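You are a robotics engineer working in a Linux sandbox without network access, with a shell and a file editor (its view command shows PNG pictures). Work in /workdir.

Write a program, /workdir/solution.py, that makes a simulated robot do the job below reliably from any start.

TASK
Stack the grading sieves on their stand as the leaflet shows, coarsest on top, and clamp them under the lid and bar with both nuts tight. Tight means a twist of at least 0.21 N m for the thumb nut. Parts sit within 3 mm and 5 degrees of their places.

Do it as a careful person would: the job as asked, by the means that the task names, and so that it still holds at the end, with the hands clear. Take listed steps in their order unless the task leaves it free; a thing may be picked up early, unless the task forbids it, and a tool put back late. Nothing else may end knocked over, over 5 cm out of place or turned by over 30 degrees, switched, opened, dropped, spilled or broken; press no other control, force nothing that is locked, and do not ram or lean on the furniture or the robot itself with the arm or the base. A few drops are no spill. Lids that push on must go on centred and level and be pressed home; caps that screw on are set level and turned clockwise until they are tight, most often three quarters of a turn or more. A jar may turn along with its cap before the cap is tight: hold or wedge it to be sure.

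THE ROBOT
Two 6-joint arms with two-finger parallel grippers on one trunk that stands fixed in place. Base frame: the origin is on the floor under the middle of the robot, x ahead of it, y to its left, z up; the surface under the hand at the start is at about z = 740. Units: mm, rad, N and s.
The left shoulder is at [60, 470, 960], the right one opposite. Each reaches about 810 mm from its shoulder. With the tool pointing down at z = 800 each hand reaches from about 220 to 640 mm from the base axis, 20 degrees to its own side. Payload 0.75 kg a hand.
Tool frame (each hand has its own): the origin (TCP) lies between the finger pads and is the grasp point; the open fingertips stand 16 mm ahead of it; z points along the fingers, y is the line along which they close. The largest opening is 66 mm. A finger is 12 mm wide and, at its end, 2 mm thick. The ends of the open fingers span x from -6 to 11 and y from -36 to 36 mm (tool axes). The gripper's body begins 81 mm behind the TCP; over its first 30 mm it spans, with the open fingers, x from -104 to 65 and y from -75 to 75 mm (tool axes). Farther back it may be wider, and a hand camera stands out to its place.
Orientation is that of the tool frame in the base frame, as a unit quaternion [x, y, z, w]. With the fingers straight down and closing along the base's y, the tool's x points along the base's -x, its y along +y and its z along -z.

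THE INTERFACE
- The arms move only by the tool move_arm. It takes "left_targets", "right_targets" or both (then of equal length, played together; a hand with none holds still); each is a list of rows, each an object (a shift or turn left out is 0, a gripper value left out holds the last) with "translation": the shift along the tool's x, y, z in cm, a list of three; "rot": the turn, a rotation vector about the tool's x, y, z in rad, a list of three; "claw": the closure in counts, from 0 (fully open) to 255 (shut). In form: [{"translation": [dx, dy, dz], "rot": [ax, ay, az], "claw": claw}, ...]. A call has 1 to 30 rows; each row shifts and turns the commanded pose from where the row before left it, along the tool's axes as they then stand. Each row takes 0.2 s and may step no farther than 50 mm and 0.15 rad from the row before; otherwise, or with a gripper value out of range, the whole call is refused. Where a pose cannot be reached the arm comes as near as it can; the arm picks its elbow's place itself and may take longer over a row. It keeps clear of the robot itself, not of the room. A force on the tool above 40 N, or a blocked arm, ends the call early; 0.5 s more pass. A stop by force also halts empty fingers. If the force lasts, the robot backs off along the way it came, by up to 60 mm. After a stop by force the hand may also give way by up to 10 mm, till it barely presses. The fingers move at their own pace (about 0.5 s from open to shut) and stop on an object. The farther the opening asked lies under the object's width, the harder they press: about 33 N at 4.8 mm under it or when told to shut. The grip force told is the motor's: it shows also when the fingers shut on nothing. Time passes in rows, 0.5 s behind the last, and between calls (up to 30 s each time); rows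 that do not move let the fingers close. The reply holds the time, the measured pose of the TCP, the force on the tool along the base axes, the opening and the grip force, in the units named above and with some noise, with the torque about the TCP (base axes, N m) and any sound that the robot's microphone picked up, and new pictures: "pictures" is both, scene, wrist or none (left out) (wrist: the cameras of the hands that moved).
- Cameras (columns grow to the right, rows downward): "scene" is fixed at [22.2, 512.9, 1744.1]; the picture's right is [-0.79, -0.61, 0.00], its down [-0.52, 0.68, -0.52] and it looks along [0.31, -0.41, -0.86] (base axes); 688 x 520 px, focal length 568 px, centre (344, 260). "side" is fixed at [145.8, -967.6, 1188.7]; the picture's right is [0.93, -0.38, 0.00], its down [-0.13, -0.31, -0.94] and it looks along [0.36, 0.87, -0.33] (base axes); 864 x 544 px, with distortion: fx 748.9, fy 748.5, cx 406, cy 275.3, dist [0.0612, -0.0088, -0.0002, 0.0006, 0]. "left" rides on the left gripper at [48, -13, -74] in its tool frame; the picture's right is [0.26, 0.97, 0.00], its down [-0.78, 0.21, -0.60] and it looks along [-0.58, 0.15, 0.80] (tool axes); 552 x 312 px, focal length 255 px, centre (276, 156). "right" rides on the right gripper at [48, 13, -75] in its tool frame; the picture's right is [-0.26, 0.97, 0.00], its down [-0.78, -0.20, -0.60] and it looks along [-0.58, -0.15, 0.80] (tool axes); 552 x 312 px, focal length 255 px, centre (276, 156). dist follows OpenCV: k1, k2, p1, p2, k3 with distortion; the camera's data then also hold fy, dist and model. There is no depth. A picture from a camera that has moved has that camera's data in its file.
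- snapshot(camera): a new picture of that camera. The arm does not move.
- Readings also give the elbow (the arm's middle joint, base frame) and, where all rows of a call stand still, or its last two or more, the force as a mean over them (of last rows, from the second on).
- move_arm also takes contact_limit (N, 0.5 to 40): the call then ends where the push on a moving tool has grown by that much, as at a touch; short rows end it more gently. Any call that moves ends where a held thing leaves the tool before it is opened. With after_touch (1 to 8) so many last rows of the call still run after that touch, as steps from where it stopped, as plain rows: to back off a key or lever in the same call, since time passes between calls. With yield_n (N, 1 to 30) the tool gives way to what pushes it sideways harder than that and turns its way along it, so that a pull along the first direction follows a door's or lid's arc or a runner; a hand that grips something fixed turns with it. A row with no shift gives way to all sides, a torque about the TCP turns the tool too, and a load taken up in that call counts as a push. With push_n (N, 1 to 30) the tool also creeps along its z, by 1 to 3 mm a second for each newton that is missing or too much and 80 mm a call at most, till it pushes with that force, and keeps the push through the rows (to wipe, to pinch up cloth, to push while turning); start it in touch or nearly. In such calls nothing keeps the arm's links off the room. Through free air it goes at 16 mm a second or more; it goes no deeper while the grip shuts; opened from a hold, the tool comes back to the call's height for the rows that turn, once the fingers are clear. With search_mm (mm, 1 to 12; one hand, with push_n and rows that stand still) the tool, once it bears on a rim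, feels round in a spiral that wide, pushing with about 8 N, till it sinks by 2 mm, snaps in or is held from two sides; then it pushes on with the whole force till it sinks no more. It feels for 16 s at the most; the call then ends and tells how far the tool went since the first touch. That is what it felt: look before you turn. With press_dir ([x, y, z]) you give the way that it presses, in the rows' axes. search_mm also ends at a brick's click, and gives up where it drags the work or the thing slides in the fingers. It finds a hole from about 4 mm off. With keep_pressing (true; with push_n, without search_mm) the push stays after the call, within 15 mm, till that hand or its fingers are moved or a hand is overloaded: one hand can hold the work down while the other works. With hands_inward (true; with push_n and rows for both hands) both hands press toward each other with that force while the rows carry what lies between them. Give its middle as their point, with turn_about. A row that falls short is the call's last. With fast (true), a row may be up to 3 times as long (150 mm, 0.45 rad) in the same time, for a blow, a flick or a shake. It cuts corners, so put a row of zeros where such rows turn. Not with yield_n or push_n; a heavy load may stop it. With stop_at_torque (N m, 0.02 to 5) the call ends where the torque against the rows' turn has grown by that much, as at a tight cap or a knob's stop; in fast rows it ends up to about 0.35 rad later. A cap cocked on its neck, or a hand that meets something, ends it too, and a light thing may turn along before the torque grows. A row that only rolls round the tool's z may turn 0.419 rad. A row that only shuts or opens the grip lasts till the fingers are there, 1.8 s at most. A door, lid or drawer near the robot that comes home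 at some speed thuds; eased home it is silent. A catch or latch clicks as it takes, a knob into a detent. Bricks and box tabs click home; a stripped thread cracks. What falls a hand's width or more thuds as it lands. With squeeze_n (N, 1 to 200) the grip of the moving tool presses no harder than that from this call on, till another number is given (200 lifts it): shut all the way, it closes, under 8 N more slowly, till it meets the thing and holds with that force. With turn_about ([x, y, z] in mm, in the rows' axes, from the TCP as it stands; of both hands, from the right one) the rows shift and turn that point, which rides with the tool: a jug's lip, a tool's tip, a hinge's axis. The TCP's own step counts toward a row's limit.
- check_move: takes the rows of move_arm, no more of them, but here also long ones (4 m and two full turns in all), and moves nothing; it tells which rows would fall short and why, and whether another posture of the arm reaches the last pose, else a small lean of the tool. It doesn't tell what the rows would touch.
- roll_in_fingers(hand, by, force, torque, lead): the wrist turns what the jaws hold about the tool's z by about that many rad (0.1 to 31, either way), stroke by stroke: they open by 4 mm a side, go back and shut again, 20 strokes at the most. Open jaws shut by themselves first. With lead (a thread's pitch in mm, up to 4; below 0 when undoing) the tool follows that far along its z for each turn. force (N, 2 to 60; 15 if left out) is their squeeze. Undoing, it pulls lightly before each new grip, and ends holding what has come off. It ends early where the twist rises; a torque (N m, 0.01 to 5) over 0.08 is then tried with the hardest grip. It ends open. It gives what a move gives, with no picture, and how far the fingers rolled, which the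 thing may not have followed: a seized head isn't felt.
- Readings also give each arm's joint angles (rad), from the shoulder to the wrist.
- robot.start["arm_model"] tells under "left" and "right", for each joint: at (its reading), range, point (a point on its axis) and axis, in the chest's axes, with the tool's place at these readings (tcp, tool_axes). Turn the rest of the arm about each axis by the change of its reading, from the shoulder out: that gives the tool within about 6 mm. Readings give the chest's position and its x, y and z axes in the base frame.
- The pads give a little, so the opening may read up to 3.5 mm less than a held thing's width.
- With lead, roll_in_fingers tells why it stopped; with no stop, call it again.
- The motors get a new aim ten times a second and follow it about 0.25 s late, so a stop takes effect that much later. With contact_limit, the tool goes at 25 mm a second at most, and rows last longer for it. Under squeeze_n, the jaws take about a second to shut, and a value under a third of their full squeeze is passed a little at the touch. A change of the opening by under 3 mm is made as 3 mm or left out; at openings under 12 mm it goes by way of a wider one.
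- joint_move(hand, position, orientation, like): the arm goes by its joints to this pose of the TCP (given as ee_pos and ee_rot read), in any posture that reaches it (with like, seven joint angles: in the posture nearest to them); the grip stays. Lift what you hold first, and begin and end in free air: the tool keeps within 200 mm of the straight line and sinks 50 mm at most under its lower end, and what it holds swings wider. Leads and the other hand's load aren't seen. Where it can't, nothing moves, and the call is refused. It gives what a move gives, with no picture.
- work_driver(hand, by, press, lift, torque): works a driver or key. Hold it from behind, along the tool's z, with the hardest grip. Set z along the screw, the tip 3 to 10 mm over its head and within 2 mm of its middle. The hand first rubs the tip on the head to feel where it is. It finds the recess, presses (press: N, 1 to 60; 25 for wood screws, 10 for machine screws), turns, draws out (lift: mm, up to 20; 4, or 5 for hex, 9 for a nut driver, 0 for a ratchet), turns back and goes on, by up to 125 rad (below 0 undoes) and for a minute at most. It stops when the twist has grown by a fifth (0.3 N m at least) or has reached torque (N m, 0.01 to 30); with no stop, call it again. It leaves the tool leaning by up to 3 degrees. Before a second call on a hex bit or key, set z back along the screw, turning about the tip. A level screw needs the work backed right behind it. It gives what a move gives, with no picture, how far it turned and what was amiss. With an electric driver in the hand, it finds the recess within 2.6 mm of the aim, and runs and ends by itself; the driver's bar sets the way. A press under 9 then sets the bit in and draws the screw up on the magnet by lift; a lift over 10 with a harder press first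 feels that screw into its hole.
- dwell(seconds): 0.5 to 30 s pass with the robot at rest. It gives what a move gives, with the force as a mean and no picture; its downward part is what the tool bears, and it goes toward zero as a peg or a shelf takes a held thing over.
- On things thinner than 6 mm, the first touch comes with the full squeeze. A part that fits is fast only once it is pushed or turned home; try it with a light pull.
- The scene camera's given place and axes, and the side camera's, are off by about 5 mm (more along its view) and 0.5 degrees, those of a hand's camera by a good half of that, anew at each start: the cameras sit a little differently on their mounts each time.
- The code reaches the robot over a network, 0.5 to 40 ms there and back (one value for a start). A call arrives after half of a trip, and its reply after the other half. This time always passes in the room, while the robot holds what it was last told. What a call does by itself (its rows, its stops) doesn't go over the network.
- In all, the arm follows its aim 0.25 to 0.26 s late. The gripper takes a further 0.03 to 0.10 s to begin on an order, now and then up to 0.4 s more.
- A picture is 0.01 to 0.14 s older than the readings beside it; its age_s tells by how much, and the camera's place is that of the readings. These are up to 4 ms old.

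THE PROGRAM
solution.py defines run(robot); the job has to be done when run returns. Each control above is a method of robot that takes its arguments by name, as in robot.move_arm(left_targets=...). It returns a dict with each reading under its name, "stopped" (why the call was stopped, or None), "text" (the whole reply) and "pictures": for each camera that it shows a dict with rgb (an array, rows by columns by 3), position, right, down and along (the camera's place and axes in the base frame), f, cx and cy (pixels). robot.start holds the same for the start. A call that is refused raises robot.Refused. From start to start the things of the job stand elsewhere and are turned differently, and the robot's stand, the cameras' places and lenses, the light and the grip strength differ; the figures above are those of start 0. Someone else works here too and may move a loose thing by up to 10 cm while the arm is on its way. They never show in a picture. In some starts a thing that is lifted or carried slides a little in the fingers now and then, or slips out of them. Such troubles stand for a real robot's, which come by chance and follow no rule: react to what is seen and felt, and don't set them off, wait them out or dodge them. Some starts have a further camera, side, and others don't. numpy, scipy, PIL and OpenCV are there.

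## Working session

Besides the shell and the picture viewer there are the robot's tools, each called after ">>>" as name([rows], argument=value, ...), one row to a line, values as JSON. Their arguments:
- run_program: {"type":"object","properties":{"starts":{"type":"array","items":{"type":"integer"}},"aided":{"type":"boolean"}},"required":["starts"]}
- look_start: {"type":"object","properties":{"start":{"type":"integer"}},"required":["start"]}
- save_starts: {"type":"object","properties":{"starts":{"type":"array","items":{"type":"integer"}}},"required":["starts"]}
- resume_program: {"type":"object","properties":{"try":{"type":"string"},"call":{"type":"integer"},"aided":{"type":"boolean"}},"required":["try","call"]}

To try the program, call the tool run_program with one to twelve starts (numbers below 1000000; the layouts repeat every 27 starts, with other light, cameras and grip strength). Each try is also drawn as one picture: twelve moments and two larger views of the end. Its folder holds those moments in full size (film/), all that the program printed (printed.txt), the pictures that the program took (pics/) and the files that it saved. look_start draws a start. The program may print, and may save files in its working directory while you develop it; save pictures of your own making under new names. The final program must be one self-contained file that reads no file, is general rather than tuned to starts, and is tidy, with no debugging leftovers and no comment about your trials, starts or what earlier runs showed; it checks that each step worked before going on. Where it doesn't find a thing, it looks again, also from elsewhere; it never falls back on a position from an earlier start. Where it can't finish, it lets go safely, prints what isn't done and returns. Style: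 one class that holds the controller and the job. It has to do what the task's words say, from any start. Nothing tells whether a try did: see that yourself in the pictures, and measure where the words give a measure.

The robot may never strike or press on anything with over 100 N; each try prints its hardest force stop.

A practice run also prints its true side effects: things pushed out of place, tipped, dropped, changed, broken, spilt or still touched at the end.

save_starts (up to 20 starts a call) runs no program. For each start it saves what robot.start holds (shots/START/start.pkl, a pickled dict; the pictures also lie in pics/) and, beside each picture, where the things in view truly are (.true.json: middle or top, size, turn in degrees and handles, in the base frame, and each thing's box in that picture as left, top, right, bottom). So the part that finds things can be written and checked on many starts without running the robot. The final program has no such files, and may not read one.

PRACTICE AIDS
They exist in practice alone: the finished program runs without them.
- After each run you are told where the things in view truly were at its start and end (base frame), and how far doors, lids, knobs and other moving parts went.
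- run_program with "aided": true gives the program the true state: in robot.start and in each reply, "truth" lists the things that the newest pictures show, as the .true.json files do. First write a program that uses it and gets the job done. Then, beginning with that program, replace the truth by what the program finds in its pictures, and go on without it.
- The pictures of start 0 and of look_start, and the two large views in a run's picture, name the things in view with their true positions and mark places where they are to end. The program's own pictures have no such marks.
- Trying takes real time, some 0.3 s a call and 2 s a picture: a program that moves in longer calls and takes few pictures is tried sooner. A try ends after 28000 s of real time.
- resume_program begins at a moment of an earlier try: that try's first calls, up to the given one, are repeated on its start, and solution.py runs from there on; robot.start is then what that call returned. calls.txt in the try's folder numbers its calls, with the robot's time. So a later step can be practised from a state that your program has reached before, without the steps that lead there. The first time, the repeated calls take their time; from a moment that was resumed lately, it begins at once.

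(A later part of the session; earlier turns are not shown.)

```bash
cd /workdir; cat src/e_plan.py src/f_handle.py
```

```text
    # ----- the room -----

    def map_room(self, views):
        """Work out the table top, the boards on it, and the height of what stands there besides the parts."""
        (table, board), seen = self.plan_view(views, (TABLE + BOARD) / 2, [['table'], ['board']])
        cells = np.dstack([GRID_X, GRID_Y])
        bare = table + board > 0.5
        tops = patches(table > 0.6, 60000)
        if not tops:
            raise RuntimeError('the table is not in view')
        inside = -prism_gap(cells, bounds(np.any(tops, 0)))[..., 0]
        boards = [bounds(patch) for patch in patches((board > 0.5) & (inside > 0), 15000)]
        on_board = -prism_gap(cells, boards).min(-1, initial=999)
        known = prism_gap(cells, [footprint(part) for part in self.things()]).min(-1) < 25
        strange = ndimage.binary_opening((seen > 0) & ~bare & ~known & (inside > 10), iterations=6)
        # The leaflet rises from its front edge; so may anything else that hides the table.
        depth = np.zeros(GRID_X.shape)
        for row in range(1, len(depth)):
            depth[row] = (depth[row - 1] + CELL) * strange[row]
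        front = GRID_X[inside > 0].min()
        self.room = SimpleNamespace(
            inside=inside, on_board=on_board, taken=strange | (seen == 0),
            bare=np.minimum(np.minimum(inside, -on_board), ndimage.distance_transform_edt(~strange) * CELL),
            height=ndimage.maximum_filter(np.where(strange, TABLE + np.minimum(1.7 * depth + 10, 270), 0), 11),
            walls=np.where(GRID_X > front + 150, inside, inside[int((front + 150 - GRID_X[0, 0]) / CELL)]))
        bar = self.layers[-1]
        if bar.place is not None:
            self.room.taken |= prism_gap(cells, footprint(bar))[..., 0] < 10

    def surface(self, place, radius=0.0):
        if self.room is None:
            return (TABLE + BOARD) / 2
        return BOARD if at_cells(self.room.on_board, place) > -radius else TABLE

    def things(self):
        """All that rests at a known place."""
        return [part for part in [self.stand] + self.parts
                if part.place is not None and not (self.held and self.held.part is part)]

    def posts(self, stand=None):
        stand = stand or self.stand
        return [stand.place + side * POST * stand.axes[:, 0] for side in (1, -1)]

    def on_stand(self, place):
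        return self.stand.place is not None and prism_gap(place, footprint(self.stand))[0] < 0

    def obstacles(self, but=()):
        prisms = [footprint(part) for part in self.things() if not any(part is other for other in but)]
        if self.stand.place is not None:
            prisms += [prism(post, TABLE + top, radius) for post in self.posts() for top, radius in ((COLLAR, 7), (STUD, 4))]
        return prisms

    def gaps(self, arm, joints, prisms, width, carried=None):
        """For each row of joint angles, the gap between the arm, with what it carries, and each obstacle."""
        balls = hand_balls(arm, width)
        if carried:
            load = part_balls(carried.part)
            balls = np.vstack([balls, np.column_stack([carried.place + load[:, :3] @ carried.axes.T, load[:, 3]])])
        tcp, tool, pivots, _ = links(arm, np.atleast_2d(joints))
        points = tcp[:, None] + balls[:, :3] @ tool.transpose(0, 2, 1)
        forearm = pivots[3][:, None] + np.linspace(0.2, 1, 5)[:, None] * (pivots[2] - pivots[3])[:, None]
        points, radii = np.hstack([points, forearm]), np.r_[balls[:, 3], [35] * 5]
        prisms = np.array(prisms + [prism((0, 0), CART[2], 0, CART)])
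        beside, above = prism_gap(points, prisms), points[..., 2:] - prisms[:, 2]
        gaps = np.hypot(np.maximum(beside, 0), np.maximum(above, 0)) + np.minimum(np.maximum(beside, above), 0)
        ground = points[..., 2] - BOARD
        ground[:, :4] += 25
        gaps = [gaps, ground]
        if self.room:
            gaps += [points[..., 2] - at_cells(self.room.height, points), at_cells(self.room.walls, points) - 10]
        return (np.dstack(gaps) - radii[:, None]).min(1)

    # ----- planning -----

    @staticmethod
    def lifted(arm, joints, height, back=0):
        """The same tool axes at least this high, drawn in toward the shoulder by back, or as near to that as suits the arm."""
        place, axes = forward(arm, joints)
        inward = unit((arm.shoulder - place) * [1, 1, 0])
        place = place + max(height - place[2], 0) * UP
        options = (inverse(arm, place + (back + more) * inward, axes) for more in np.r_[0:161:20, -20:-241:-20])
        return next((option for option in options if option is not None and option[1] > -0.45 and option[2] > 0.5), joints)

    def travel(self, arm, goal):
        """Go to these joint angles by the shortest of a few ways that keeps well clear of everything."""
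        if goal is None:
            raise RuntimeError(f'the {arm.name} arm cannot reach that far')
        self.resume(arm)
        unseen = prism((0, 0), TABLE + STUD if self.stand.place is None else BOARD + RIM, 2000)
        start, prisms = self.joints(arm), self.obstacles() + [unseen]
        carried = self.held if self.held and self.held.arm is arm else None
        ways = [[goal]]
        for height in (850, 910, 1030, 1070):
            for back in (0, 90, 180):
                first, last = ([self.lifted(arm, end, height, b) for b in (0, back)] for end in (start, goal))
                ways += [first + last[::-1] + [goal], [first[1], last[1], goal]]
        rated = []
        for way in ways:
            joints = np.vstack([np.linspace(a, b, int(abs(b - a).max() / 0.05) + 2) for a, b in zip([start] + way, way)])
            gaps = self.gaps(arm, joints, prisms, self.opening(arm), carried)
            run = np.c_[np.r_[0, np.linalg.norm(np.diff(forward(arm, joints)[0], axis=0), axis=1).cumsum()]]
            wanted = np.minimum(np.minimum(gaps[0] + 0.2 * run, gaps[-1] + 0.2 * (run[-1] - run)), 32)
            blocked = (gaps < np.minimum(gaps[0], gaps[-1]).clip(None, 0) - 3).any()
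            rated.append((blocked, run[-1, 0] + 60 * (wanted - gaps).max(), way))
        blocked, _, way = min(rated, key=lambda rating: rating[:2])
        if blocked:
            raise RuntimeError(f'the {arm.name} arm has no clear way')
        if not self.move(arm, way, 28.0 if carried else 42.0):
            raise RuntimeError(f'the {arm.name} arm met something on its way')

    def go(self, arm, place, axes):
        self.travel(arm, inverse(arm, place, axes))

    def strain(self, arm, place, axes, prisms, width, least_pitch=0.2):
        """How awkward a tool pose is for the arm; infinite where it cannot be taken safely."""
        joints = inverse(arm, place, axes)
        if joints is None or (abs(joints - MIDWAY) > SWING - 0.07).any():
            return np.inf
        if joints[2] < 0.55 or abs(joints[3]) > 1.3 or joints[4] < least_pitch:
            return np.inf
        gap = self.gaps(arm, joints, prisms, width).min()
        stretch, straight = max(0.0, 0.9 - joints[2]), max(0.0, 0.45 - abs(joints[4]))
        twist = max(0.0, abs(joints[5]) - 2.0) + max(0.0, abs(joints[3]) - 0.8)
        return np.inf if gap < 3 else 15 * stretch ** 2 + 6 * straight + 2 * twist + max(0.0, 20 - gap) / 8

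    @staticmethod
    def pad(arm, part):
        """The point of a part that lies between the pads: a sieve's wall, the bar beside the lid's knob."""
        return np.array({'lid': (0, 0, KNOB_TOP - 5.5), 'bar': (-16, 0, 9.5), 'nut': (0, 0, 11.5)}.get(
            part.kind, (0, arm.sign * 47.6, RIM - 7)))

    def grip_pose(self, arm, part, place, axes, lean):
        """The tool's pose when it holds a part that has this pose."""
        tool = axes @ pointing(0, lean)
        return place + axes @ self.pad(arm, part) - 8 * tool[:, 2], tool

    def way_out(self, arm, place):
        """The level way clear of the stand for a hand at this place: between the posts, if it is below their tips."""
        inward, across = unit((arm.shoulder - place) * [1, 1, 0]), self.stand.axes[:, 1]
        if place[2] > TABLE + STUD + 25:
            return inward
        return across * np.sign(across @ (place - self.stand.place) + 20 * np.sign(across @ inward))

    def best_grip(self, arm, part, place, axes, lean):
        """The least strain of holding a part at this pose and on the way there, with the part's axes for it."""
        stacked = self.on_stand(place)
        prisms = self.obstacles(but=[part] + [other for other in self.layers if other.seated and stacked])
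        spacing = 180 if part.kind == 'bar' or part.kind == 'lid' and stacked else 15
        rated = []
        for spun in axes @ turn(2, np.arange(0, 360, spacing) * DEG):
            tcp, tool = self.grip_pose(arm, part, place, spun, lean)
            over = tcp + (DEPTH[part.kind] + 30 if stacked else 50) * UP
            before = over + 85 * self.way_out(arm, over) if stacked else tcp - 80 * tool[:, 2]
            strain = 0
            for point, weight in ((tcp, 1), (over, 0.7), (before, 0.3)):
                if np.isfinite(strain):
                    strain += weight * self.strain(arm, point, tool, prisms, OPENING[part.kind])
            rated.append((strain, spun))
        return min(rated, key=lambda rating: rating[0])

    def plan(self, part, place, axes, arms, steepest=np.inf):
        """The easiest way for one arm to take a part and set it at this pose without a new grip, or None."""
        plans = []
        for arm in arms:
            for lean in LEANS[abs(LEANS) < steepest]:
                taking, taken = self.best_grip(arm, part, part.place, part.axes, lean)
                if np.isfinite(taking):
                    setting, spun = self.best_grip(arm, part, place, axes, lean)
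                    strain = taking + 1.5 * setting + lean_cost(lean)
                    plans.append(SimpleNamespace(arm=arm, lean=lean, taken=taken, axes=spun, strain=strain))
        return min((plan for plan in plans if np.isfinite(plan.strain)), key=lambda plan: plan.strain, default=None)

    # ----- looking again -----

    def look_at(self, arm, point, yaw=0.0):
        """A view of a point from over it, or from as near to that as the arm gets."""
        bearing, prisms = heading(point - arm.shoulder), self.obstacles()
        short = np.clip(0.45 * (1000 - point[2]), 20, 110)
        for reach in range(int(np.clip(apart(point, arm.shoulder) - short, 230, 500)), 200, -30):
            for height in (930, 1030) if point[2] < TABLE + 100 and self.stand.place is not None else (1030,):
                joints = inverse(arm, arm.shoulder * [1, 1, 0] + reach * level(bearing) + height * UP, pointing(bearing + yaw))
                if joints is not None and self.gaps(arm, joints, prisms, 66).min() > 25:
                    self.travel(arm, joints)
                    return self.look(arm)
        return self.look(arm)

    def nearest_arm(self, point):
        return min(self.arms, key=lambda arm: apart(point, arm.shoulder))

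    def find(self, part):
        """Search for a part that is not where it was last seen: near there first, then everywhere."""
        views, near, part.place, part.lost = [], part.place, None, False
        if near is not None:
            arm = self.nearest_arm(near)
            self.take_turn(arm)
            self.set_fingers(arm, 66)
            for yaw in (0, 0.7, -0.7):
                views.append(self.look_at(arm, near, yaw))
                if self.locate(part, views, near):
                    return
        for arm in self.arms:
            views += self.sweep(arm)
            if self.locate(part, views):
                return
        self.park(self.arms[1])
        if not self.locate(part, [self.overlook()]):
            raise RuntimeError(f'the {part.name} is nowhere to be seen')

    # ----- taking and setting down -----

    def enter(self, arm, place, axes):
        """Go to a pose, the last of the way sideways if it lies between the posts."""
        if self.on_stand(place) and place[2] < TABLE + STUD + 10:
            self.go(arm, place + 70 * self.way_out(arm, place), axes)
            if not self.slide(arm, place, axes):
                raise RuntimeError(f'the {arm.name} hand met something at the stand')
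        else:
            self.go(arm, place, axes)

    def leave(self, arm):
        """Go out sideways from between the posts."""
        tcp, tool = self.pose(arm)
        if self.on_stand(tcp) and tcp[2] < TABLE + STUD + 10:
            way = 70 * self.way_out(arm, tcp)
            self.slide(arm, tcp + (way if inverse(arm, tcp + way, tool) is not None else -way), tool, 20.0)

    def take(self, part, plan):
        """Come down on a part with two looks on the way, grip it and lift it clear."""
        arm = plan.arm
        self.take_turn(arm)
        self.set_fingers(arm, OPENING[part.kind])
        part.axes = plan.taken
        for back, approach in ((80, self.enter), (36, self.slide)):
            tcp, tool = self.grip_pose(arm, part, part.place, part.axes, plan.lean)
            approach(arm, tcp - back * tool[:, 2], tool)
            fit = self.sight_lying(self.look(arm), part, part)
            if fit is None:
                self.find(part)
                raise RuntimeError(f'the {part.name} was not at its place')
            part.place, part.axes = fit.place, fit.axes
        self.grasp(part, plan, 45)

    def grasp(self, part, plan, rise):
        arm = plan.arm
        tcp, tool = self.grip_pose(arm, part, part.place, part.axes, plan.lean)
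        if part.kind == 'bar' and part.place[2] < self.surface(part.place) + BAR_LIFT / 2:
            tcp = tcp + 3 * UP
        self.settle(arm, tcp - 26 * tool[:, 2], tool, 2.0, 5.0)
        if not self.slide(arm, tcp, tool):
            raise RuntimeError(f'the fingers met something at the {part.name}')
        self.settle(arm, tcp, tool, 1.5, 1.5)
        self.relax(arm)
        tcp, tool = self.pose(arm)
        if self.set_fingers(arm, 0) < GRIPPED[part.kind]:
            raise RuntimeError(f'the fingers missed the {part.name}')
        place, axes = tool.T @ (part.place - tcp), tool.T @ part.axes
        place[1] = -axes[1] @ self.pad(arm, part)
        self.held = SimpleNamespace(part=part, arm=arm, lean=plan.lean, place=place, axes=axes, seen=False)
        part.seated = False
        if rise:
            self.slide(arm, tcp + rise * UP, tool)
        self.check_hold()

    def held_pose(self):
        tcp, tool = self.pose(self.held.arm)
        return SimpleNamespace(place=tcp + tool @ self.held.place, axes=tool @ self.held.axes)

    def check_hold(self):
        """See how the part sits in the fingers: as before, unless it has clearly slid."""
        held, view = self.held, self.look(self.held.arm)
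        if self.opening(held.arm) < GRIPPED[held.part.kind]:
            self.lose()
        modes = np.kron(np.eye(2), view.tool)
        same = held.seen and self.sight(view, held.part, self.held_pose(), modes * (0.4, 0.3, 0.4, 0.006, 0.006, 0.004), 0.12)
        slid = self.sight(view, held.part, self.held_pose(), modes * (4, 1.2, 2.5, 0.03, 0.07, 0.03), 0.12)
        slid = slid or self.sight(view, held.part, self.held_pose(), modes * (7, 1.2, 5, 0.03, 0.25, 0.03), 0.12)
        fit = same if same and not (slid and slid.share > 1.15 * same.share) else slid
        held.seen = bool(fit)
        if fit:
            held.place, held.axes = view.tool.T @ (fit.place - view.tcp), view.tool.T @ fit.axes

    def lose(self):
        part, part.place, self.held = self.held.part, self.held_pose().place, None
        part.lost = True
        raise RuntimeError(f'the {part.name} slipped out of the fingers')

    def tool_for(self, place, axes):
        """The tool's pose that gives the held part this pose."""
        tool = axes @ self.held.axes.T
        return place - tool @ self.held.place, tool

    def align(self, place, axes, across=1.0, height=2.0):
        """Bring the held part's foot to this pose."""
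        yaw = 0.005 if self.held.part.kind == 'bar' else 0.03
        return self.settle(self.held.arm, *self.tool_for(place, axes), across, height, self.held.place, yaw)

    def back_off(self, arm):
        """Lift what the hand holds, or draw its empty fingers back."""
        self.resume(arm)
        tcp, tool = self.pose(arm)
        tcp = tcp + 35 * (UP if self.held else unit(UP - tool[:, 2]))
        self.slide(arm, tcp, tool)
        self.settle(arm, tcp, tool, 10.0, 8.0, yaw=0.1)

    def let_go(self):
        """Open the fingers and draw them back; gives a view of the part where it was left."""
        arm, part, pose = self.held.arm, self.held.part, self.held_pose()
        part.place, part.axes, self.held = pose.place, pose.axes, None
        self.set_fingers(arm, OPENING[part.kind])
        self.back_off(arm)
        return self.look(arm)

    def set_down(self, place, axes):
        """Lay the held part on a free spot."""
        arm, part = self.held.arm, self.held.part
        self.go(arm, *self.tool_for(place + 50 * UP, axes))
        self.check_hold()
        self.slide(arm, *self.tool_for(place + 6 * UP, axes))
        self.align(place + 5 * UP, axes, 4.0)
        self.slide(arm, *self.tool_for(place - 2 * UP, axes), 5.0)
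        fit = self.sight_lying(self.let_go(), part, part)
        if fit:
            part.place, part.axes = fit.place, fit.axes

    def free_spots(self, part, yaw, reaches, keep_out, count):
        """A few places where a part can lie flat, well apart and near these (arm, reach) pairs, and how cramped each is."""
        room = self.room
        radius, length = {'nut': (NUT_RADIUS + 8, 0), 'bar': (BAR[1], BAR[0] - BAR[1])}.get(part.kind, (RADIUS, 0))
        spots = np.dstack([GRID_X, GRID_Y, np.where(room.on_board > 0, BOARD, TABLE)])[::2, ::2].reshape(-1, 3)
        spine = spots[:, None] + np.outer(np.linspace(-length, length, 7), level(yaw))
        fits = (at_cells(room.on_board, spots) > 28) | (at_cells(room.on_board, spine).max(1) < -radius - 8)
        fits &= at_cells(ndimage.distance_transform_edt(~room.taken) * CELL, spine).min(1) > radius + 12
        fits &= (at_cells(room.inside, spine).min(1) > 30) & (apart(spots.T, reaches[0][0].shoulder) < FARTHEST)
        gaps = prism_gap(spine[fits], self.obstacles(but=[part])).min((1, 2))
        gaps = np.minimum(gaps, prism_gap(spine[fits], keep_out).min((1, 2), initial=99)) - radius
        spots, cramp = spots[fits][gaps > 8], (18 - gaps[gaps > 8]).clip(0) / 2
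        cramp += (radius + 12 - at_cells(room.inside, spots)).clip(0) / 10
        cost = sum((abs(apart(spots.T, arm.shoulder) - reach) - 50).clip(0) ** 2 for arm, reach in reaches)
        cost += 10 * apart(spots.T, part.place) + 3000 * cramp
        chosen = []
        while len(chosen) < count and np.isfinite(cost).any():
            chosen.append((spots[cost.argmin()], cramp[cost.argmin()]))
            cost[apart(spots.T, chosen[-1][0]) < 35] = np.inf
        return chosen

    def onward(self, arm, part, place, axes):
        """The strain for this arm of taking a part from here, more so if it could not seat it with that grip."""
        return min(self.best_grip(arm, part, place, axes, lean)[0] + lean_cost(lean) + 6 * (abs(lean) > STEEPEST[part.kind])
                   for lean in LEANS)

    def ways_to_shift(self, part, toward, keep_out, count):
        """Ways to lay a part on a free spot, each with its cost; the other arm may at first hand it on inside keep_out."""
        for arm in self.arms:
            yaws = np.arange(0, 180, 30) * DEG if part.kind == 'bar' else [0.0]
            reaches = [(arm, np.clip(apart(part.place, arm.shoulder) - 90, 430, 620)), (toward, 430)]
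            for yaw in yaws if np.isfinite(self.onward(arm, part, part.place, part.axes)) else ():
                spots = self.free_spots(part, yaw, reaches, keep_out, count)
                if keep_out and arm is not toward and not part.relays:
                    spots += [(spot, cramp + 5) for spot, cramp in self.free_spots(part, yaw, reaches, (), count // 2)]
                for spot, cramp in spots:
                    plan = apart(spot, part.place) > 20 and self.plan(part, spot, turn(2, yaw), [arm])
                    if plan:
                        onward = min(self.onward(toward, part, spot, plan.axes), 50)
                        yield plan.strain + cramp + onward + apart(spot, part.place) / 400, spot, plan

    def shift(self, part, toward, keep_out=()):
        """Move a part to a free spot that is handy for this arm."""
        for count in (8, 40):
            ways = self.ways_to_shift(part, toward, keep_out, count)
            cost, spot, plan = min(ways, key=lambda way: way[0], default=(np.inf, None, None))
            if cost < 20:
                break
        if plan is None:
            raise RuntimeError(f'there is no way to move the {part.name}')
        self.take(part, plan)
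        self.set_down(spot, plan.axes)
        part.relays += 1

    def set_aside(self):
        """Lay the held part on a free spot that its present grip allows."""
        arm, part = self.held.arm, self.held.part
        options = [(*self.best_grip(arm, part, spot, turn(2, yaw), self.held.lean), spot, cramp)
                   for yaw in np.arange(0, 180, 45 if part.kind == 'bar' else 180) * DEG
                   for spot, cramp in self.free_spots(part, yaw, [(arm, 430 + 200 * abs(self.held.lean))], (), 16)]
        strain, axes, spot, _ = min(options, key=lambda option: option[0] + option[3], default=(np.inf, None, None, 0))
        if not np.isfinite(strain):
            raise RuntimeError(f'there is no room to lay the {part.name} down')
        self.set_down(spot, axes)
```

```bash
cd /workdir; cat src/g_stand.py
```

```text
    # ----- drawing the stand within reach -----

    def overreach(self, place, yaw):
        """How far the worse post lies beyond where an upright hand can turn its nut."""
        posts = [place + side * POST * turn(2, yaw)[..., 0] for side in (1, -1)]
        return np.max([np.min([apart(post.T, arm.shoulder).T for arm in self.arms], 0) for post in posts], 0) - NUT_REACH

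    def awkwardness(self, place, yaw):
        """The cost of leaving the stand at this pose: its posts barely in reach, or its middle out of an arm's."""
        reaches = np.array([apart(place.T, arm.shoulder).T for arm in self.arms])
        beyond = (self.overreach(place, yaw) + 35).clip(0)
        return 0.25 * beyond ** 2 / (1 + beyond / 60) + (3 * (reaches - 590)).clip(0, 250).sum(0) + 3 * (reaches.min(0) - 580).clip(0)

    def room_for_stand(self, place, yaw):
        """The least gap between the stand's base at this pose and the boards, the table's edge and the leaflet."""
        edge = place[..., None, :] + rectangle(BASE)[::3, 0] @ np.swapaxes(turn(2, yaw), -1, -2)
        return at_cells(self.room.bare, edge).min(-1)

    def pinch_pose(self, arm, post, skew, back=0.0):
        """The tool's pose for pinching a post low enough not to tip the stand."""
        bearing = heading(post - arm.shoulder) + skew
        return post * [1, 1, 0] + (TABLE + 76) * UP + (4 - back) * level(bearing), pointing(bearing, 63 * DEG)

    def pulls_after(self, last, least):
        """Every straight pull on either post that can follow another and keeps the base on the bare table."""
        for side in (1, -1):
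            out = side * level(last.yaws[-1])
            ways = turn(2, np.arange(-105, 106, 15) * DEG) @ out
            paths = last.places[-1] + POST * out + np.arange(0, 241, 12)[:, None, None] * ways
            places, yaws = towed(last.places[-1] - PIVOT * out, paths, side)
            free = np.logical_and.accumulate(self.room_for_stand(places, yaws) > least)
            done, awkward = self.overreach(places, yaws) < -3, self.awkwardness(places, yaws)
            for step, way in np.argwhere(free):
                if step > 1:
                    effort = last.effort + 80 + 6 * step
                    yield SimpleNamespace(
                        side=side, path=paths[:step + 1, way], places=places[:step + 1, way], yaws=yaws[:step + 1, way],
                        before=last, effort=effort, done=done[step, way], cost=effort + awkward[step, way])

    def choose_pinch(self, pull):
        """Settle which arm makes a pull and from which side it comes; False if none can."""
        rated = []
        for arm in self.arms:
            for skew in np.array([0, 25, -25]) * DEG:
                strain = abs(skew)
                for step, back in ((0, 55), (0, 0), (len(pull.path) // 2, 0), (-1, 0), (-1, 55)):
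                    other = prism(2 * pull.places[step] - pull.path[step], TABLE + STUD, 20)
                    if np.isfinite(strain):
                        strain += self.strain(arm, *self.pinch_pose(arm, pull.path[step], skew, back), [other], 52, -1.5)
                rated.append((strain, arm, skew))
        strain, pull.arm, pull.skew = min(rated, key=lambda rating: rating[0])
        return strain < 12

    def plan_pulls(self):
        """The fewest and shortest pulls that bring both posts well within reach."""
        place, yaw = self.stand.place * [1, 1, 0], heading(self.stand.axes[:, 0])
        least = min(self.room_for_stand(place, yaw) - 4, 8)
        beam = [SimpleNamespace(places=[place], yaws=[yaw], effort=0, before=None, cost=self.awkwardness(place, yaw))]
        best = beam[0] if self.overreach(place, yaw) < 0 else None
        for _ in range(4):
            pulls = sorted((pull for last in beam for pull in self.pulls_after(last, least)), key=lambda pull: pull.cost)
            beam, tried = [], set()
            for pull in pulls:
                if len(beam) == 25:
                    break
                cell = (*pull.places[-1] // 20, pull.yaws[-1] // 0.25, pull.side, pull.done)
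                if cell not in tried and (best is None or pull.effort < best.cost) and self.choose_pinch(pull):
                    if pull.done and (best is None or pull.cost < best.cost):
                        best = pull
                    beam.append(pull)
                tried.add(cell)
        if best is None:
            raise RuntimeError('there is no room to draw the stand nearer')
        pulls = []
        while best.before:
            pulls, best = [best] + pulls, best.before
        return pulls

    def see_stand(self, arm):
        """Measure the stand's pose with this hand's camera."""
        self.take_turn(arm)
        self.set_fingers(arm, 66)
        view = self.look_at(arm, self.stand.place)
        fit = self.sight(view, self.stand, self.stand, (10, 10, 2, 0.005, 0.005, 0.12), 0.45) or self.hunt([view], self.stand, 40, 0.35)
        if fit:
            self.stand.place, self.stand.axes = fit.place, fit.axes
        else:
            self.find(self.stand)

    def pull(self, pull):
        """Pinch a post and lead it along its path."""
        arm, post = pull.arm, self.posts()[pull.side < 0]
        self.set_fingers(arm, 52)
        self.go(arm, *self.pinch_pose(arm, post, pull.skew, 55))
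        self.settle(arm, *self.pinch_pose(arm, post, pull.skew, 45), 4.0, 4.0)
        self.slide(arm, *self.pinch_pose(arm, post, pull.skew))
        self.settle(arm, *self.pinch_pose(arm, post, pull.skew), 3.0, 3.0)
        if self.set_fingers(arm, 0) > 3:
            self.move(arm, [inverse(arm, *self.pinch_pose(arm, post, pull.skew)) for post in pull.path[2:]], 10.0)
            self.relax(arm)
            tcp, tool = self.pose(arm)
            post = (tcp - 4 * level(heading(tool[:, 2]))) * [1, 1, 0]
            places, yaws = towed(pull.places[-1] - pull.side * PIVOT * level(pull.yaws[-1]), [post], pull.side)
            self.stand.place, self.stand.axes = places[0] + TABLE * UP, turn(2, yaws[0])
        self.set_fingers(arm, 52)
        self.slide(arm, *self.pinch_pose(arm, self.pose(arm)[0], pull.skew, 55))

    def stud_for(self, nut, place, yaw):
        """The side of the stud that a nut goes on, with the stand at this pose."""
        other = self.nuts[nut is self.nuts[0]]
        if other.seated:
            return -other.side
        pairs = [(part, k) for part, k in ((nut, 1), (other, -1)) if part.place is not None]
        return min((1, -1), key=lambda side: sum(
            apart(part.place, self.nearest_arm(place + k * side * POST * level(yaw)).shoulder) ** 2 for part, k in pairs))

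    def seating_arm(self, part, place, yaw):
        """The arm that will most likely seat a part, with the stand at this pose."""
        if part.kind == 'nut':
            return self.nearest_arm(place + self.stud_for(part, place, yaw) * POST * level(yaw))
        arm = self.nearest_arm(part.place)
        return arm if apart(place, arm.shoulder) < 635 else self.nearest_arm(place)

    def make_way(self, pulls):
        """Move one part out of the stand's way, or hand one across that the stand would cut off; False if there is none."""
        swept = [prism(place, 0, 14, BASE, yaw) for pull in pulls for place, yaw in zip(pull.places, pull.yaws)]
        moves = []
        for part in self.things()[1:]:
            arm = self.seating_arm(part, pulls[-1].places[-1], pulls[-1].yaws[-1])
            in_way = prism_gap(part.place + hull(part) @ part.axes.T, swept).min() < 0
            across = arm is not self.nearest_arm(part.place) and apart(part.place, arm.shoulder) > 580
            if in_way or across and part.kind in ('lid', 'bar', 'nut') and part.relays < 2:
                moves.append(((part.kind == 'nut', not in_way, part.place[0]), part, arm))
        if moves:
            self.shift(*min(moves, key=lambda move: move[0])[1:], swept)
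        return bool(moves)

    def draw_stand(self):
        """Clear the way, and draw the stand to where both nuts can be turned."""
        for _ in range(8):
            pulls = self.plan_pulls()
            if not pulls:
                return
            for _ in range(14):
                if not self.make_way(pulls):
                    break
            else:
                raise RuntimeError('the way for the stand does not come clear')
            before = self.stand.place
            self.see_stand(pulls[0].arm)
            if apart(before, self.stand.place) < 10:
                self.pull(pulls[0])
                self.see_stand(pulls[0].arm)
        if self.overreach(self.stand.place, heading(self.stand.axes[:, 0])) > 0:
            raise RuntimeError('the stand does not come within reach')
```

```bash
cd /workdir; cat src/h_job.py
```

```text
    # ----- stacking -----

    def support(self, part):
        """What a part is to rest on."""
        if part.kind == 'nut':
            return self.layers[-1]
        index = [layer is part for layer in self.layers].index(True)
        return self.layers[index - 1] if index else self.stand

    def seat(self, part):
        """Where a part's foot belongs; for a nut, where the thread takes it."""
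        if part.kind == 'bar':
            return self.stand.place + COLLAR * UP
        support = self.support(part)
        return support.place + STEP[part.kind] * UP + part.side * POST * support.axes[:, 0]

    def misfit(self, part, pose, seat):
        """How high the worse side of a part stands over its seat, and the level way to its low side."""
        slope = pose.axes[:, 2] * [1, 1, 0] * {'bar': POST, 'nut': NUT_RADIUS}.get(part.kind, BORE)
        return pose.place[2] - seat[2] + np.linalg.norm(slope), slope / max(np.linalg.norm(slope), 1.5)

    def sits(self, part, pose, slack=1):
        """Whether a part at this pose is down in its seat."""
        seat = self.seat(part)
        near, over = apart(pose.place, seat) < {'bar': 6, 'nut': 10}.get(part.kind, 5), self.misfit(part, pose, seat)[0]
        return near and over < slack * CAUGHT[part.kind] and (part.kind != 'nut' or over > -5)

    def shift_stack(self, by):
        for thing in [self.stand] + [part for part in self.parts if part.seated]:
            thing.place = thing.place + by

    def hand_over(self, arm):
        """Put the stack where this arm's calibration has it."""
        if arm.offset is not None:
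            self.shift_stack(arm.offset - self.observer.offset)
            self.observer = arm

    def move_stack(self, top, fit):
        """Move all of the stack to where its top part was seen."""
        self.shift_stack(fit.place - top.place)
        top.axes = turn(2, heading(fit.axes[:, 0]))
        if top.kind == 'bar':
            self.stand.place, self.stand.axes = top.place - COLLAR * UP, top.axes
            for nut in self.nuts:
                if nut.seated:
                    nut.place = np.r_[self.seat(nut)[:2], nut.place[2]]

    def see_top(self, view, top):
        """Measure the top of the stack."""
        fit = top.kind != 'bar' and self.sight(view, top, top, (5, 5, 3, 0.005, 0.005, 0.02), least=0.15)
        fit = fit or self.hunt([view], top, 20, 0.2)
        if fit is None:
            self.stand.lost = True
            raise RuntimeError(f'the {top.name} is not at its place')
        self.move_stack(top, fit)

    def find_stack(self):
        """Search for the stack from above; a top part or a loose nut that is not on it counts as lost."""
        seated = [part for part in self.layers if part.seated]
        if not seated:
            return self.find(self.stand)
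        top, arm = seated[-1], self.nearest_arm(self.stand.place)
        self.take_turn(arm)
        self.set_fingers(arm, 66)
        self.hand_over(arm)
        views = [self.look_at(arm, top.place, yaw) for yaw in (0.5, -0.5)]
        fit = self.hunt(views, top, 20) or self.hunt(views, top, 100)
        if fit is None:
            top.seated, top.lost = False, True
            raise RuntimeError(f'the {top.name} is no longer on the stack')
        self.move_stack(top, fit)
        base = top.kind != 'bar' and self.hunt(views, self.stand, 0)
        self.stand.axes, self.stand.lost = turn(2, heading((base or self.stand).axes[:, 0])), False
        for nut in self.nuts:
            if nut.seated and not nut.tight and not self.hunt(views + [self.look_at(arm, nut.place)], nut, 0, 0.2):
                nut.seated, nut.lost = False, True

    def see_studs(self, arm, top):
        """Measure the top of the stack and both studs in one view, from behind the nearer post."""
        stand, studs = self.stand, self.new_part('studs', 'studs')
        place = stand.place + 90 * unit(min(self.posts(), key=lambda post: apart(post, arm.shoulder)) - stand.place)
        place += max(apart(place, arm.shoulder) - 525, 0) * unit((arm.shoulder - place) * [1, 1, 0])
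        self.go(arm, place + (STUD + 48) * UP, pointing(heading(stand.place - place), 10 * DEG))
        view = self.look(arm)
        self.see_top(view, top)
        guesses = [SimpleNamespace(place=stand.place + along * stand.axes[:, 0], axes=turn(2, yaw) @ stand.axes)
                   for along in (-2, 2) for yaw in (-0.035, 0, 0.035)]
        fits = [self.sight(view, studs, guess, (3, 3, 1, 0.002, 0.002, 0.025), least=0.55) for guess in guesses]
        fit = max(filter(None, fits), key=lambda fit: fit.share, default=None)
        if fit is None:
            stand.lost = True
            raise RuntimeError('the studs are not at their places')
        stand.place, stand.axes = np.r_[fit.place[:2], stand.place[2]], turn(2, heading(fit.axes[:, 0]))

    def see_support(self, part, plan):
        """Measure what a part is to rest on with the empty hand, last from where that hand will bring the part."""
        arm, support, stand, lid = plan.arm, self.support(part), self.stand, self.layers[-2]
        self.take_turn(arm)
        self.set_fingers(arm, 66)
        self.hand_over(arm)
        before, axis = support.place, stand.place
        if part.kind == 'nut':
            view = self.look_at(arm, (lid.place + self.seat(part)) / 2)
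            self.see_top(view, lid)
            self.see_top(view, support)
        elif part.kind in ('lid', 'bar'):
            self.see_studs(arm, support)
            plan.axes = stand.axes @ turn(2, np.pi * (stand.axes[:, 0] @ plan.axes[:, 0] < 0))
        self.enter(arm, *self.grip_pose(arm, part, self.seat(part) + (DEPTH[part.kind] + 30) * UP, plan.axes, plan.lean))
        view = self.look(arm)
        self.leave(arm)
        if part.kind != 'nut':
            self.see_top(view, support)
        elif fit := self.sight(view, support, support, (2, 2, 0.3, 0.003, 0.003, 0.01), least=0.12):
            self.move_stack(support, fit)
        if arm.offset is None:
            arm.offset, self.observer = support.place - before + (self.observer.offset if self.observer else 0), arm
        elif part.kind == 'sieve' and apart(support.place, before) < 6:
            lean = (support.place - axis) * [1, 1, 0]
            stand.place = np.r_[axis[:2], stand.place[2]] + unit(lean) * max(np.linalg.norm(lean) - 3, 0)

    def bring(self, part, axes):
        """Carry the held part to just over its seat."""
        arm, mouth = self.held.arm, self.seat(part) + DEPTH[part.kind] * UP
        tcp, tool = self.tool_for(mouth + 25 * UP, axes)
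        aside = 85 * self.way_out(arm, tcp)
        self.go(arm, tcp + aside, tool)
        self.check_hold()
        if not self.held.seen:
            raise RuntimeError(f'it is unclear how the {part.name} sits in the fingers')
        self.slide(arm, *self.tool_for(mouth + 20 * UP, axes))
        self.slide(arm, *self.tool_for(mouth + 6 * UP, axes), 8.0)

    def true_up(self, tries):
        """Sway the held part toward the stand's axis; the sieves under it follow within their play."""
        for _ in range(tries):
            if apart(self.held_pose().place, self.stand.place) > 0.8:
                self.sway(self.held.arm, (self.stand.place - self.held_pose().place) * [1, 1, 0])

    def nest(self, part, axes, offset):
        """Lower the held part into its support, trying a little aside where it catches."""
        arm, seat = self.held.arm, self.seat(part)
        mouth = seat + DEPTH[part.kind] * UP
        for attempt in range(8):
            self.check_hold()
            self.align(mouth + offset + 4 * UP, axes, 0.9)
            self.slide(arm, *self.tool_for(seat + offset - 2 * UP, axes), 4.0)
            self.check_hold()
            over, low_side = self.misfit(part, self.held_pose(), seat)
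            if over < CAUGHT[part.kind]:
                return self.true_up({'pan': 0, 'sieve': 1, 'lid': 2}[part.kind])
            hinted = np.linalg.norm(low_side) > 0.9 and attempt < 3
            offset = offset + 2 * low_side if hinted else 2 * (1 + attempt // 5) * level(2.4 * attempt)
            self.slide(arm, *self.tool_for(mouth + offset + 6 * UP, axes), 8.0)
        raise RuntimeError(f'the {part.name} does not go into its seat')

    def slip_on(self, part, axes):
        """Lower the held bar or nut over the studs, feeling round for them if it stops on their tips."""
        arm, seat = self.held.arm, self.seat(part)
        mouth, inward = seat + DEPTH[part.kind] * UP, unit((arm.shoulder - seat) * [1, 1, 0])
        probe, search, slack = (7, 2.5, 1) if part.kind == 'nut' else (10, 4, 3)
        self.check_hold()
        for aside in (0.5 * inward, 2.5 * inward):
            if not self.held.seen:
                break
            self.align(mouth + aside + 4 * UP, axes, 0.9)
            self.slide(arm, *self.tool_for(mouth + aside - probe * UP, axes), 4.0)
            self.check_hold()
            if self.misfit(part, self.held_pose(), mouth)[0] < -3:
                self.slide(arm, *self.tool_for(np.r_[self.held_pose().place[:2], seat[2] - 2], axes), 4.0)
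            else:
                self.feel(arm, search)
            self.check_hold()
            pose = self.held_pose()
            if self.held.seen and self.sits(part, pose, slack):
                return
            tcp, tool = self.pose(arm)
            self.slide(arm, tcp + (mouth[2] + 16 - pose.place[2]) * UP, tool, 6.0)
            self.slide(arm, *self.tool_for(mouth + 7 * UP, axes), 8.0)
        raise RuntimeError(f'the {part.name} does not go over the stud')

    def release(self, part):
        """Let go of a part on the stack; True if it is then seen to sit."""
        fit = self.sight_lying(self.let_go(), part, part)
        if fit is None:
            raise RuntimeError(f'the {part.name} is not at its place')
        part.place, part.axes, part.seated = fit.place, fit.axes, self.sits(part, fit)
        if part.seated:
            part.place, part.axes = np.r_[fit.place[:2], self.seat(part)[2]], turn(2, heading(fit.axes[:, 0]))
        return part.seated

    def centre_lid(self, lid, plan):
        """Draw the seated lid by its knob, without pressing on it, till it lies midway between the posts."""
        for limit in (1.2, 1.5, 2.0):
            if lid.seated and apart(lid.place, self.stand.place) > limit:
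                self.grasp(lid, plan, 0)
                self.true_up(4)
                self.release(lid)

    def plan_mount(self, part):
        """A way to take a part and seat it, after moving it nearer if need be."""
        arms = [self.nearest_arm(self.seat(part))] if part.kind == 'nut' else self.arms
        for relays in range(4):
            plan = self.plan(part, self.seat(part), self.stand.axes, arms, STEEPEST[part.kind])
            if plan and plan.strain < 7 + 4 * relays and not self.on_stand(part.place):
                return plan
            self.shift(part, self.nearest_arm(self.seat(part)))
        raise RuntimeError(f'no arm can bring the {part.name} to its place')

    def mount(self, part):
        """Take a part, set it on the stack and see that it sits."""
        plan, offset = self.plan_mount(part), np.zeros(3)
        self.see_support(part, plan)
        self.take(part, plan)
        self.bring(part, plan.axes)
        for _ in range(3):
            if part.kind in ('bar', 'nut'):
                self.slip_on(part, plan.axes)
            else:
                self.nest(part, plan.axes, offset)
            if self.release(part) and part.kind == 'lid':
                self.centre_lid(part, plan)
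            if part.seated:
                return self.leave(plan.arm)
            offset = offset + 1.5 * self.misfit(part, part, self.seat(part))[1]
            self.grasp(part, plan, DEPTH[part.kind] + 4)
        raise RuntimeError(f'the {part.name} does not stay in its seat')

    # ----- clamping -----

    def over_nut(self, arm, nut, rise):
        """Joint angles for an upright hand round a nut, with the wrist wound back."""
        place = np.r_[nut.place[:2], (nut.place[2] + self.layers[-1].place[2] + BAR[2]) / 2 + 21.5 + rise]
        joints = inverse(arm, place, pointing(heading(place - arm.shoulder)))
        if joints is None:
            raise RuntimeError(f'the {nut.name} is out of reach')
        return np.r_[joints[:5], -arm.sign * STROKE / 2]

    def see_nut(self, arm, nut):
        fit = self.sight(self.look(arm), nut, nut, (3, 3, 3, 0.01, 0.01, 0.1), least=0.2)
        if fit is None:
            self.stand.lost = True
            raise RuntimeError(f'the {nut.name} is not on its stud')
        self.shift_stack((fit.place - nut.place) * [1, 1, 0])
        nut.place = fit.place

    def centre_camera(self, arm, nut):
        """Take out the camera's sideways error, by which a nut seems to move when the wrist turns half round."""
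        places = []
        for angle in (np.pi, -np.pi):
            self.roll(arm, angle, 0.4)
            self.see_nut(arm, nut)
            places.append(nut.place)
        error = (places[1] - places[0]) / 2 * [1, 1, 0]
        arm.error[6:9] -= self.pose(arm)[1].T @ error
        self.shift_stack(-error)

    def stroke(self, arm, nut, angle, pace):
        """Grip a nut, turn it, let go and wind back; True if it resisted."""
        self.settle(arm, *forward(arm, self.over_nut(arm, nut, 0)), 1.0, 2.5, tries=12)
        self.relax(arm)
        if self.set_fingers(arm, 0) < GRIPPED['nut']:
            raise RuntimeError(f'the fingers missed the {nut.name}')
        start = arm.aim[5]
        resisted = not self.roll(arm, angle, pace, stop_at_torque=TWIST) and self.opening(arm) > 2 * NUT_RADIUS - 3.5
        self.set_fingers(arm, OPENING['nut'])
        self.see_nut(arm, nut)
        if apart(nut.place, self.pose(arm)[0]) > 7:
            raise RuntimeError(f'the {nut.name} has moved out of the middle of the hand')
        self.roll(arm, arm.sign * (start - arm.aim[5]), 0.4)
        return resisted

    def tighten(self, nut):
        """Turn a nut clockwise, stroke by stroke, till it resists twice over."""
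        arm = self.nearest_arm(nut.place)
        self.take_turn(arm)
        self.set_fingers(arm, OPENING['nut'])
        self.hand_over(arm)
        self.travel(arm, self.over_nut(arm, nut, 22))
        self.see_nut(arm, nut)
        self.move(arm, [self.over_nut(arm, nut, rise) for rise in (20, 0)], 8.0)
        self.centre_camera(arm, nut)
        for _ in range(12):
            if self.stroke(arm, nut, STROKE, 0.2) and self.stroke(arm, nut, 0.8, 0.05):
                nut.tight = nut.place[2] < self.layers[-1].place[2] + BAR[2] + 4
                break
        self.move(arm, [self.over_nut(arm, nut, 24)], 15.0)
        if not nut.tight:
            raise RuntimeError(f'the {nut.name} does not run down tight')

    def clamp(self):
        """Put on and tighten the nuts, first the one that is harder to reach, as the stand may shift meanwhile."""
        first, second = self.nuts
        if not first.seated:
            first.side = self.stud_for(first, self.stand.place, heading(self.layers[-1].axes[:, 0]))
        second.side = -first.side
        for nut in sorted(self.nuts, key=lambda nut: -min(apart(self.seat(nut), arm.shoulder) for arm in self.arms)):
            if not nut.seated:
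                self.mount(nut)
            if not nut.tight:
                self.tighten(nut)

    # ----- the job -----

    def carry_on(self):
        """Do whatever is still to do, in order."""
        if self.room is None:
            self.survey()
        if self.stand.lost or self.stand.place is None:
            self.find_stack()
        for part in self.parts:
            if part.lost:
                self.find(part)
        if not self.layers[0].seated:
            self.draw_stand()
        for part in self.parts:
            if part.place is None:
                self.find(part)
            if not part.seated and part.kind != 'nut':
                self.mount(part)
        self.clamp()

    def recover(self):
        """Get the hand empty and clear after a step has failed."""
        arm = self.active
        if not self.held:
            self.set_fingers(arm, min(self.opening(arm) + 25, 66))
        if self.gaps(arm, self.joints(arm), self.obstacles(), self.opening(arm), self.held).min() < 20:
            self.back_off(arm)
        self.leave(arm)
        if self.held:
            self.set_aside()

    def put_down(self):
        """Lower a part that is still in the hand onto whatever lies under it, and let go."""
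        if self.held:
            pose, prisms = self.held_pose(), np.reshape(self.obstacles(), (-1, 7))
            under = prism_gap(pose.place + hull(self.held.part) @ pose.axes.T, prisms).min(0) < 0
            height = prisms[under, 2].max(initial=self.surface(pose.place))
            self.slide(self.held.arm, *self.tool_for(np.r_[pose.place[:2], min(height, pose.place[2])], pose.axes), 8.0)
            self.let_go()

    @staticmethod
    def attempt(step):
        """Do a step; gives the setback that ended it, if any."""
        try:
            step()
        except Exception as trouble:
            print('Setback:', trouble)
            return str(trouble)

    def work(self):
        """Do the job, taking it up again after each setback that has not come too often; leave the hands empty and clear."""
        setbacks = [self.attempt(self.carry_on)]
        while setbacks[-1] is not None and len(setbacks) < 25 and setbacks.count(setbacks[-1]) < 5:
            setback = self.attempt(self.recover)
            setbacks.append(setback if self.held else self.attempt(self.carry_on))
        if setbacks[-1] is not None:
            self.attempt(self.recover)
            self.attempt(self.put_down)
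        for arm in self.arms:
            self.attempt(lambda: self.park(arm))
        undone = [f'the {part.name} is not in place' for part in self.parts if not part.seated]
        undone += [f'the {nut.name} is not tight' for nut in self.nuts if not nut.tight]
        print('Not done: ' + '; '.join(undone) if undone else 'The sieves are stacked and clamped.')


def run(robot):
    SieveStacker(robot).work()
```

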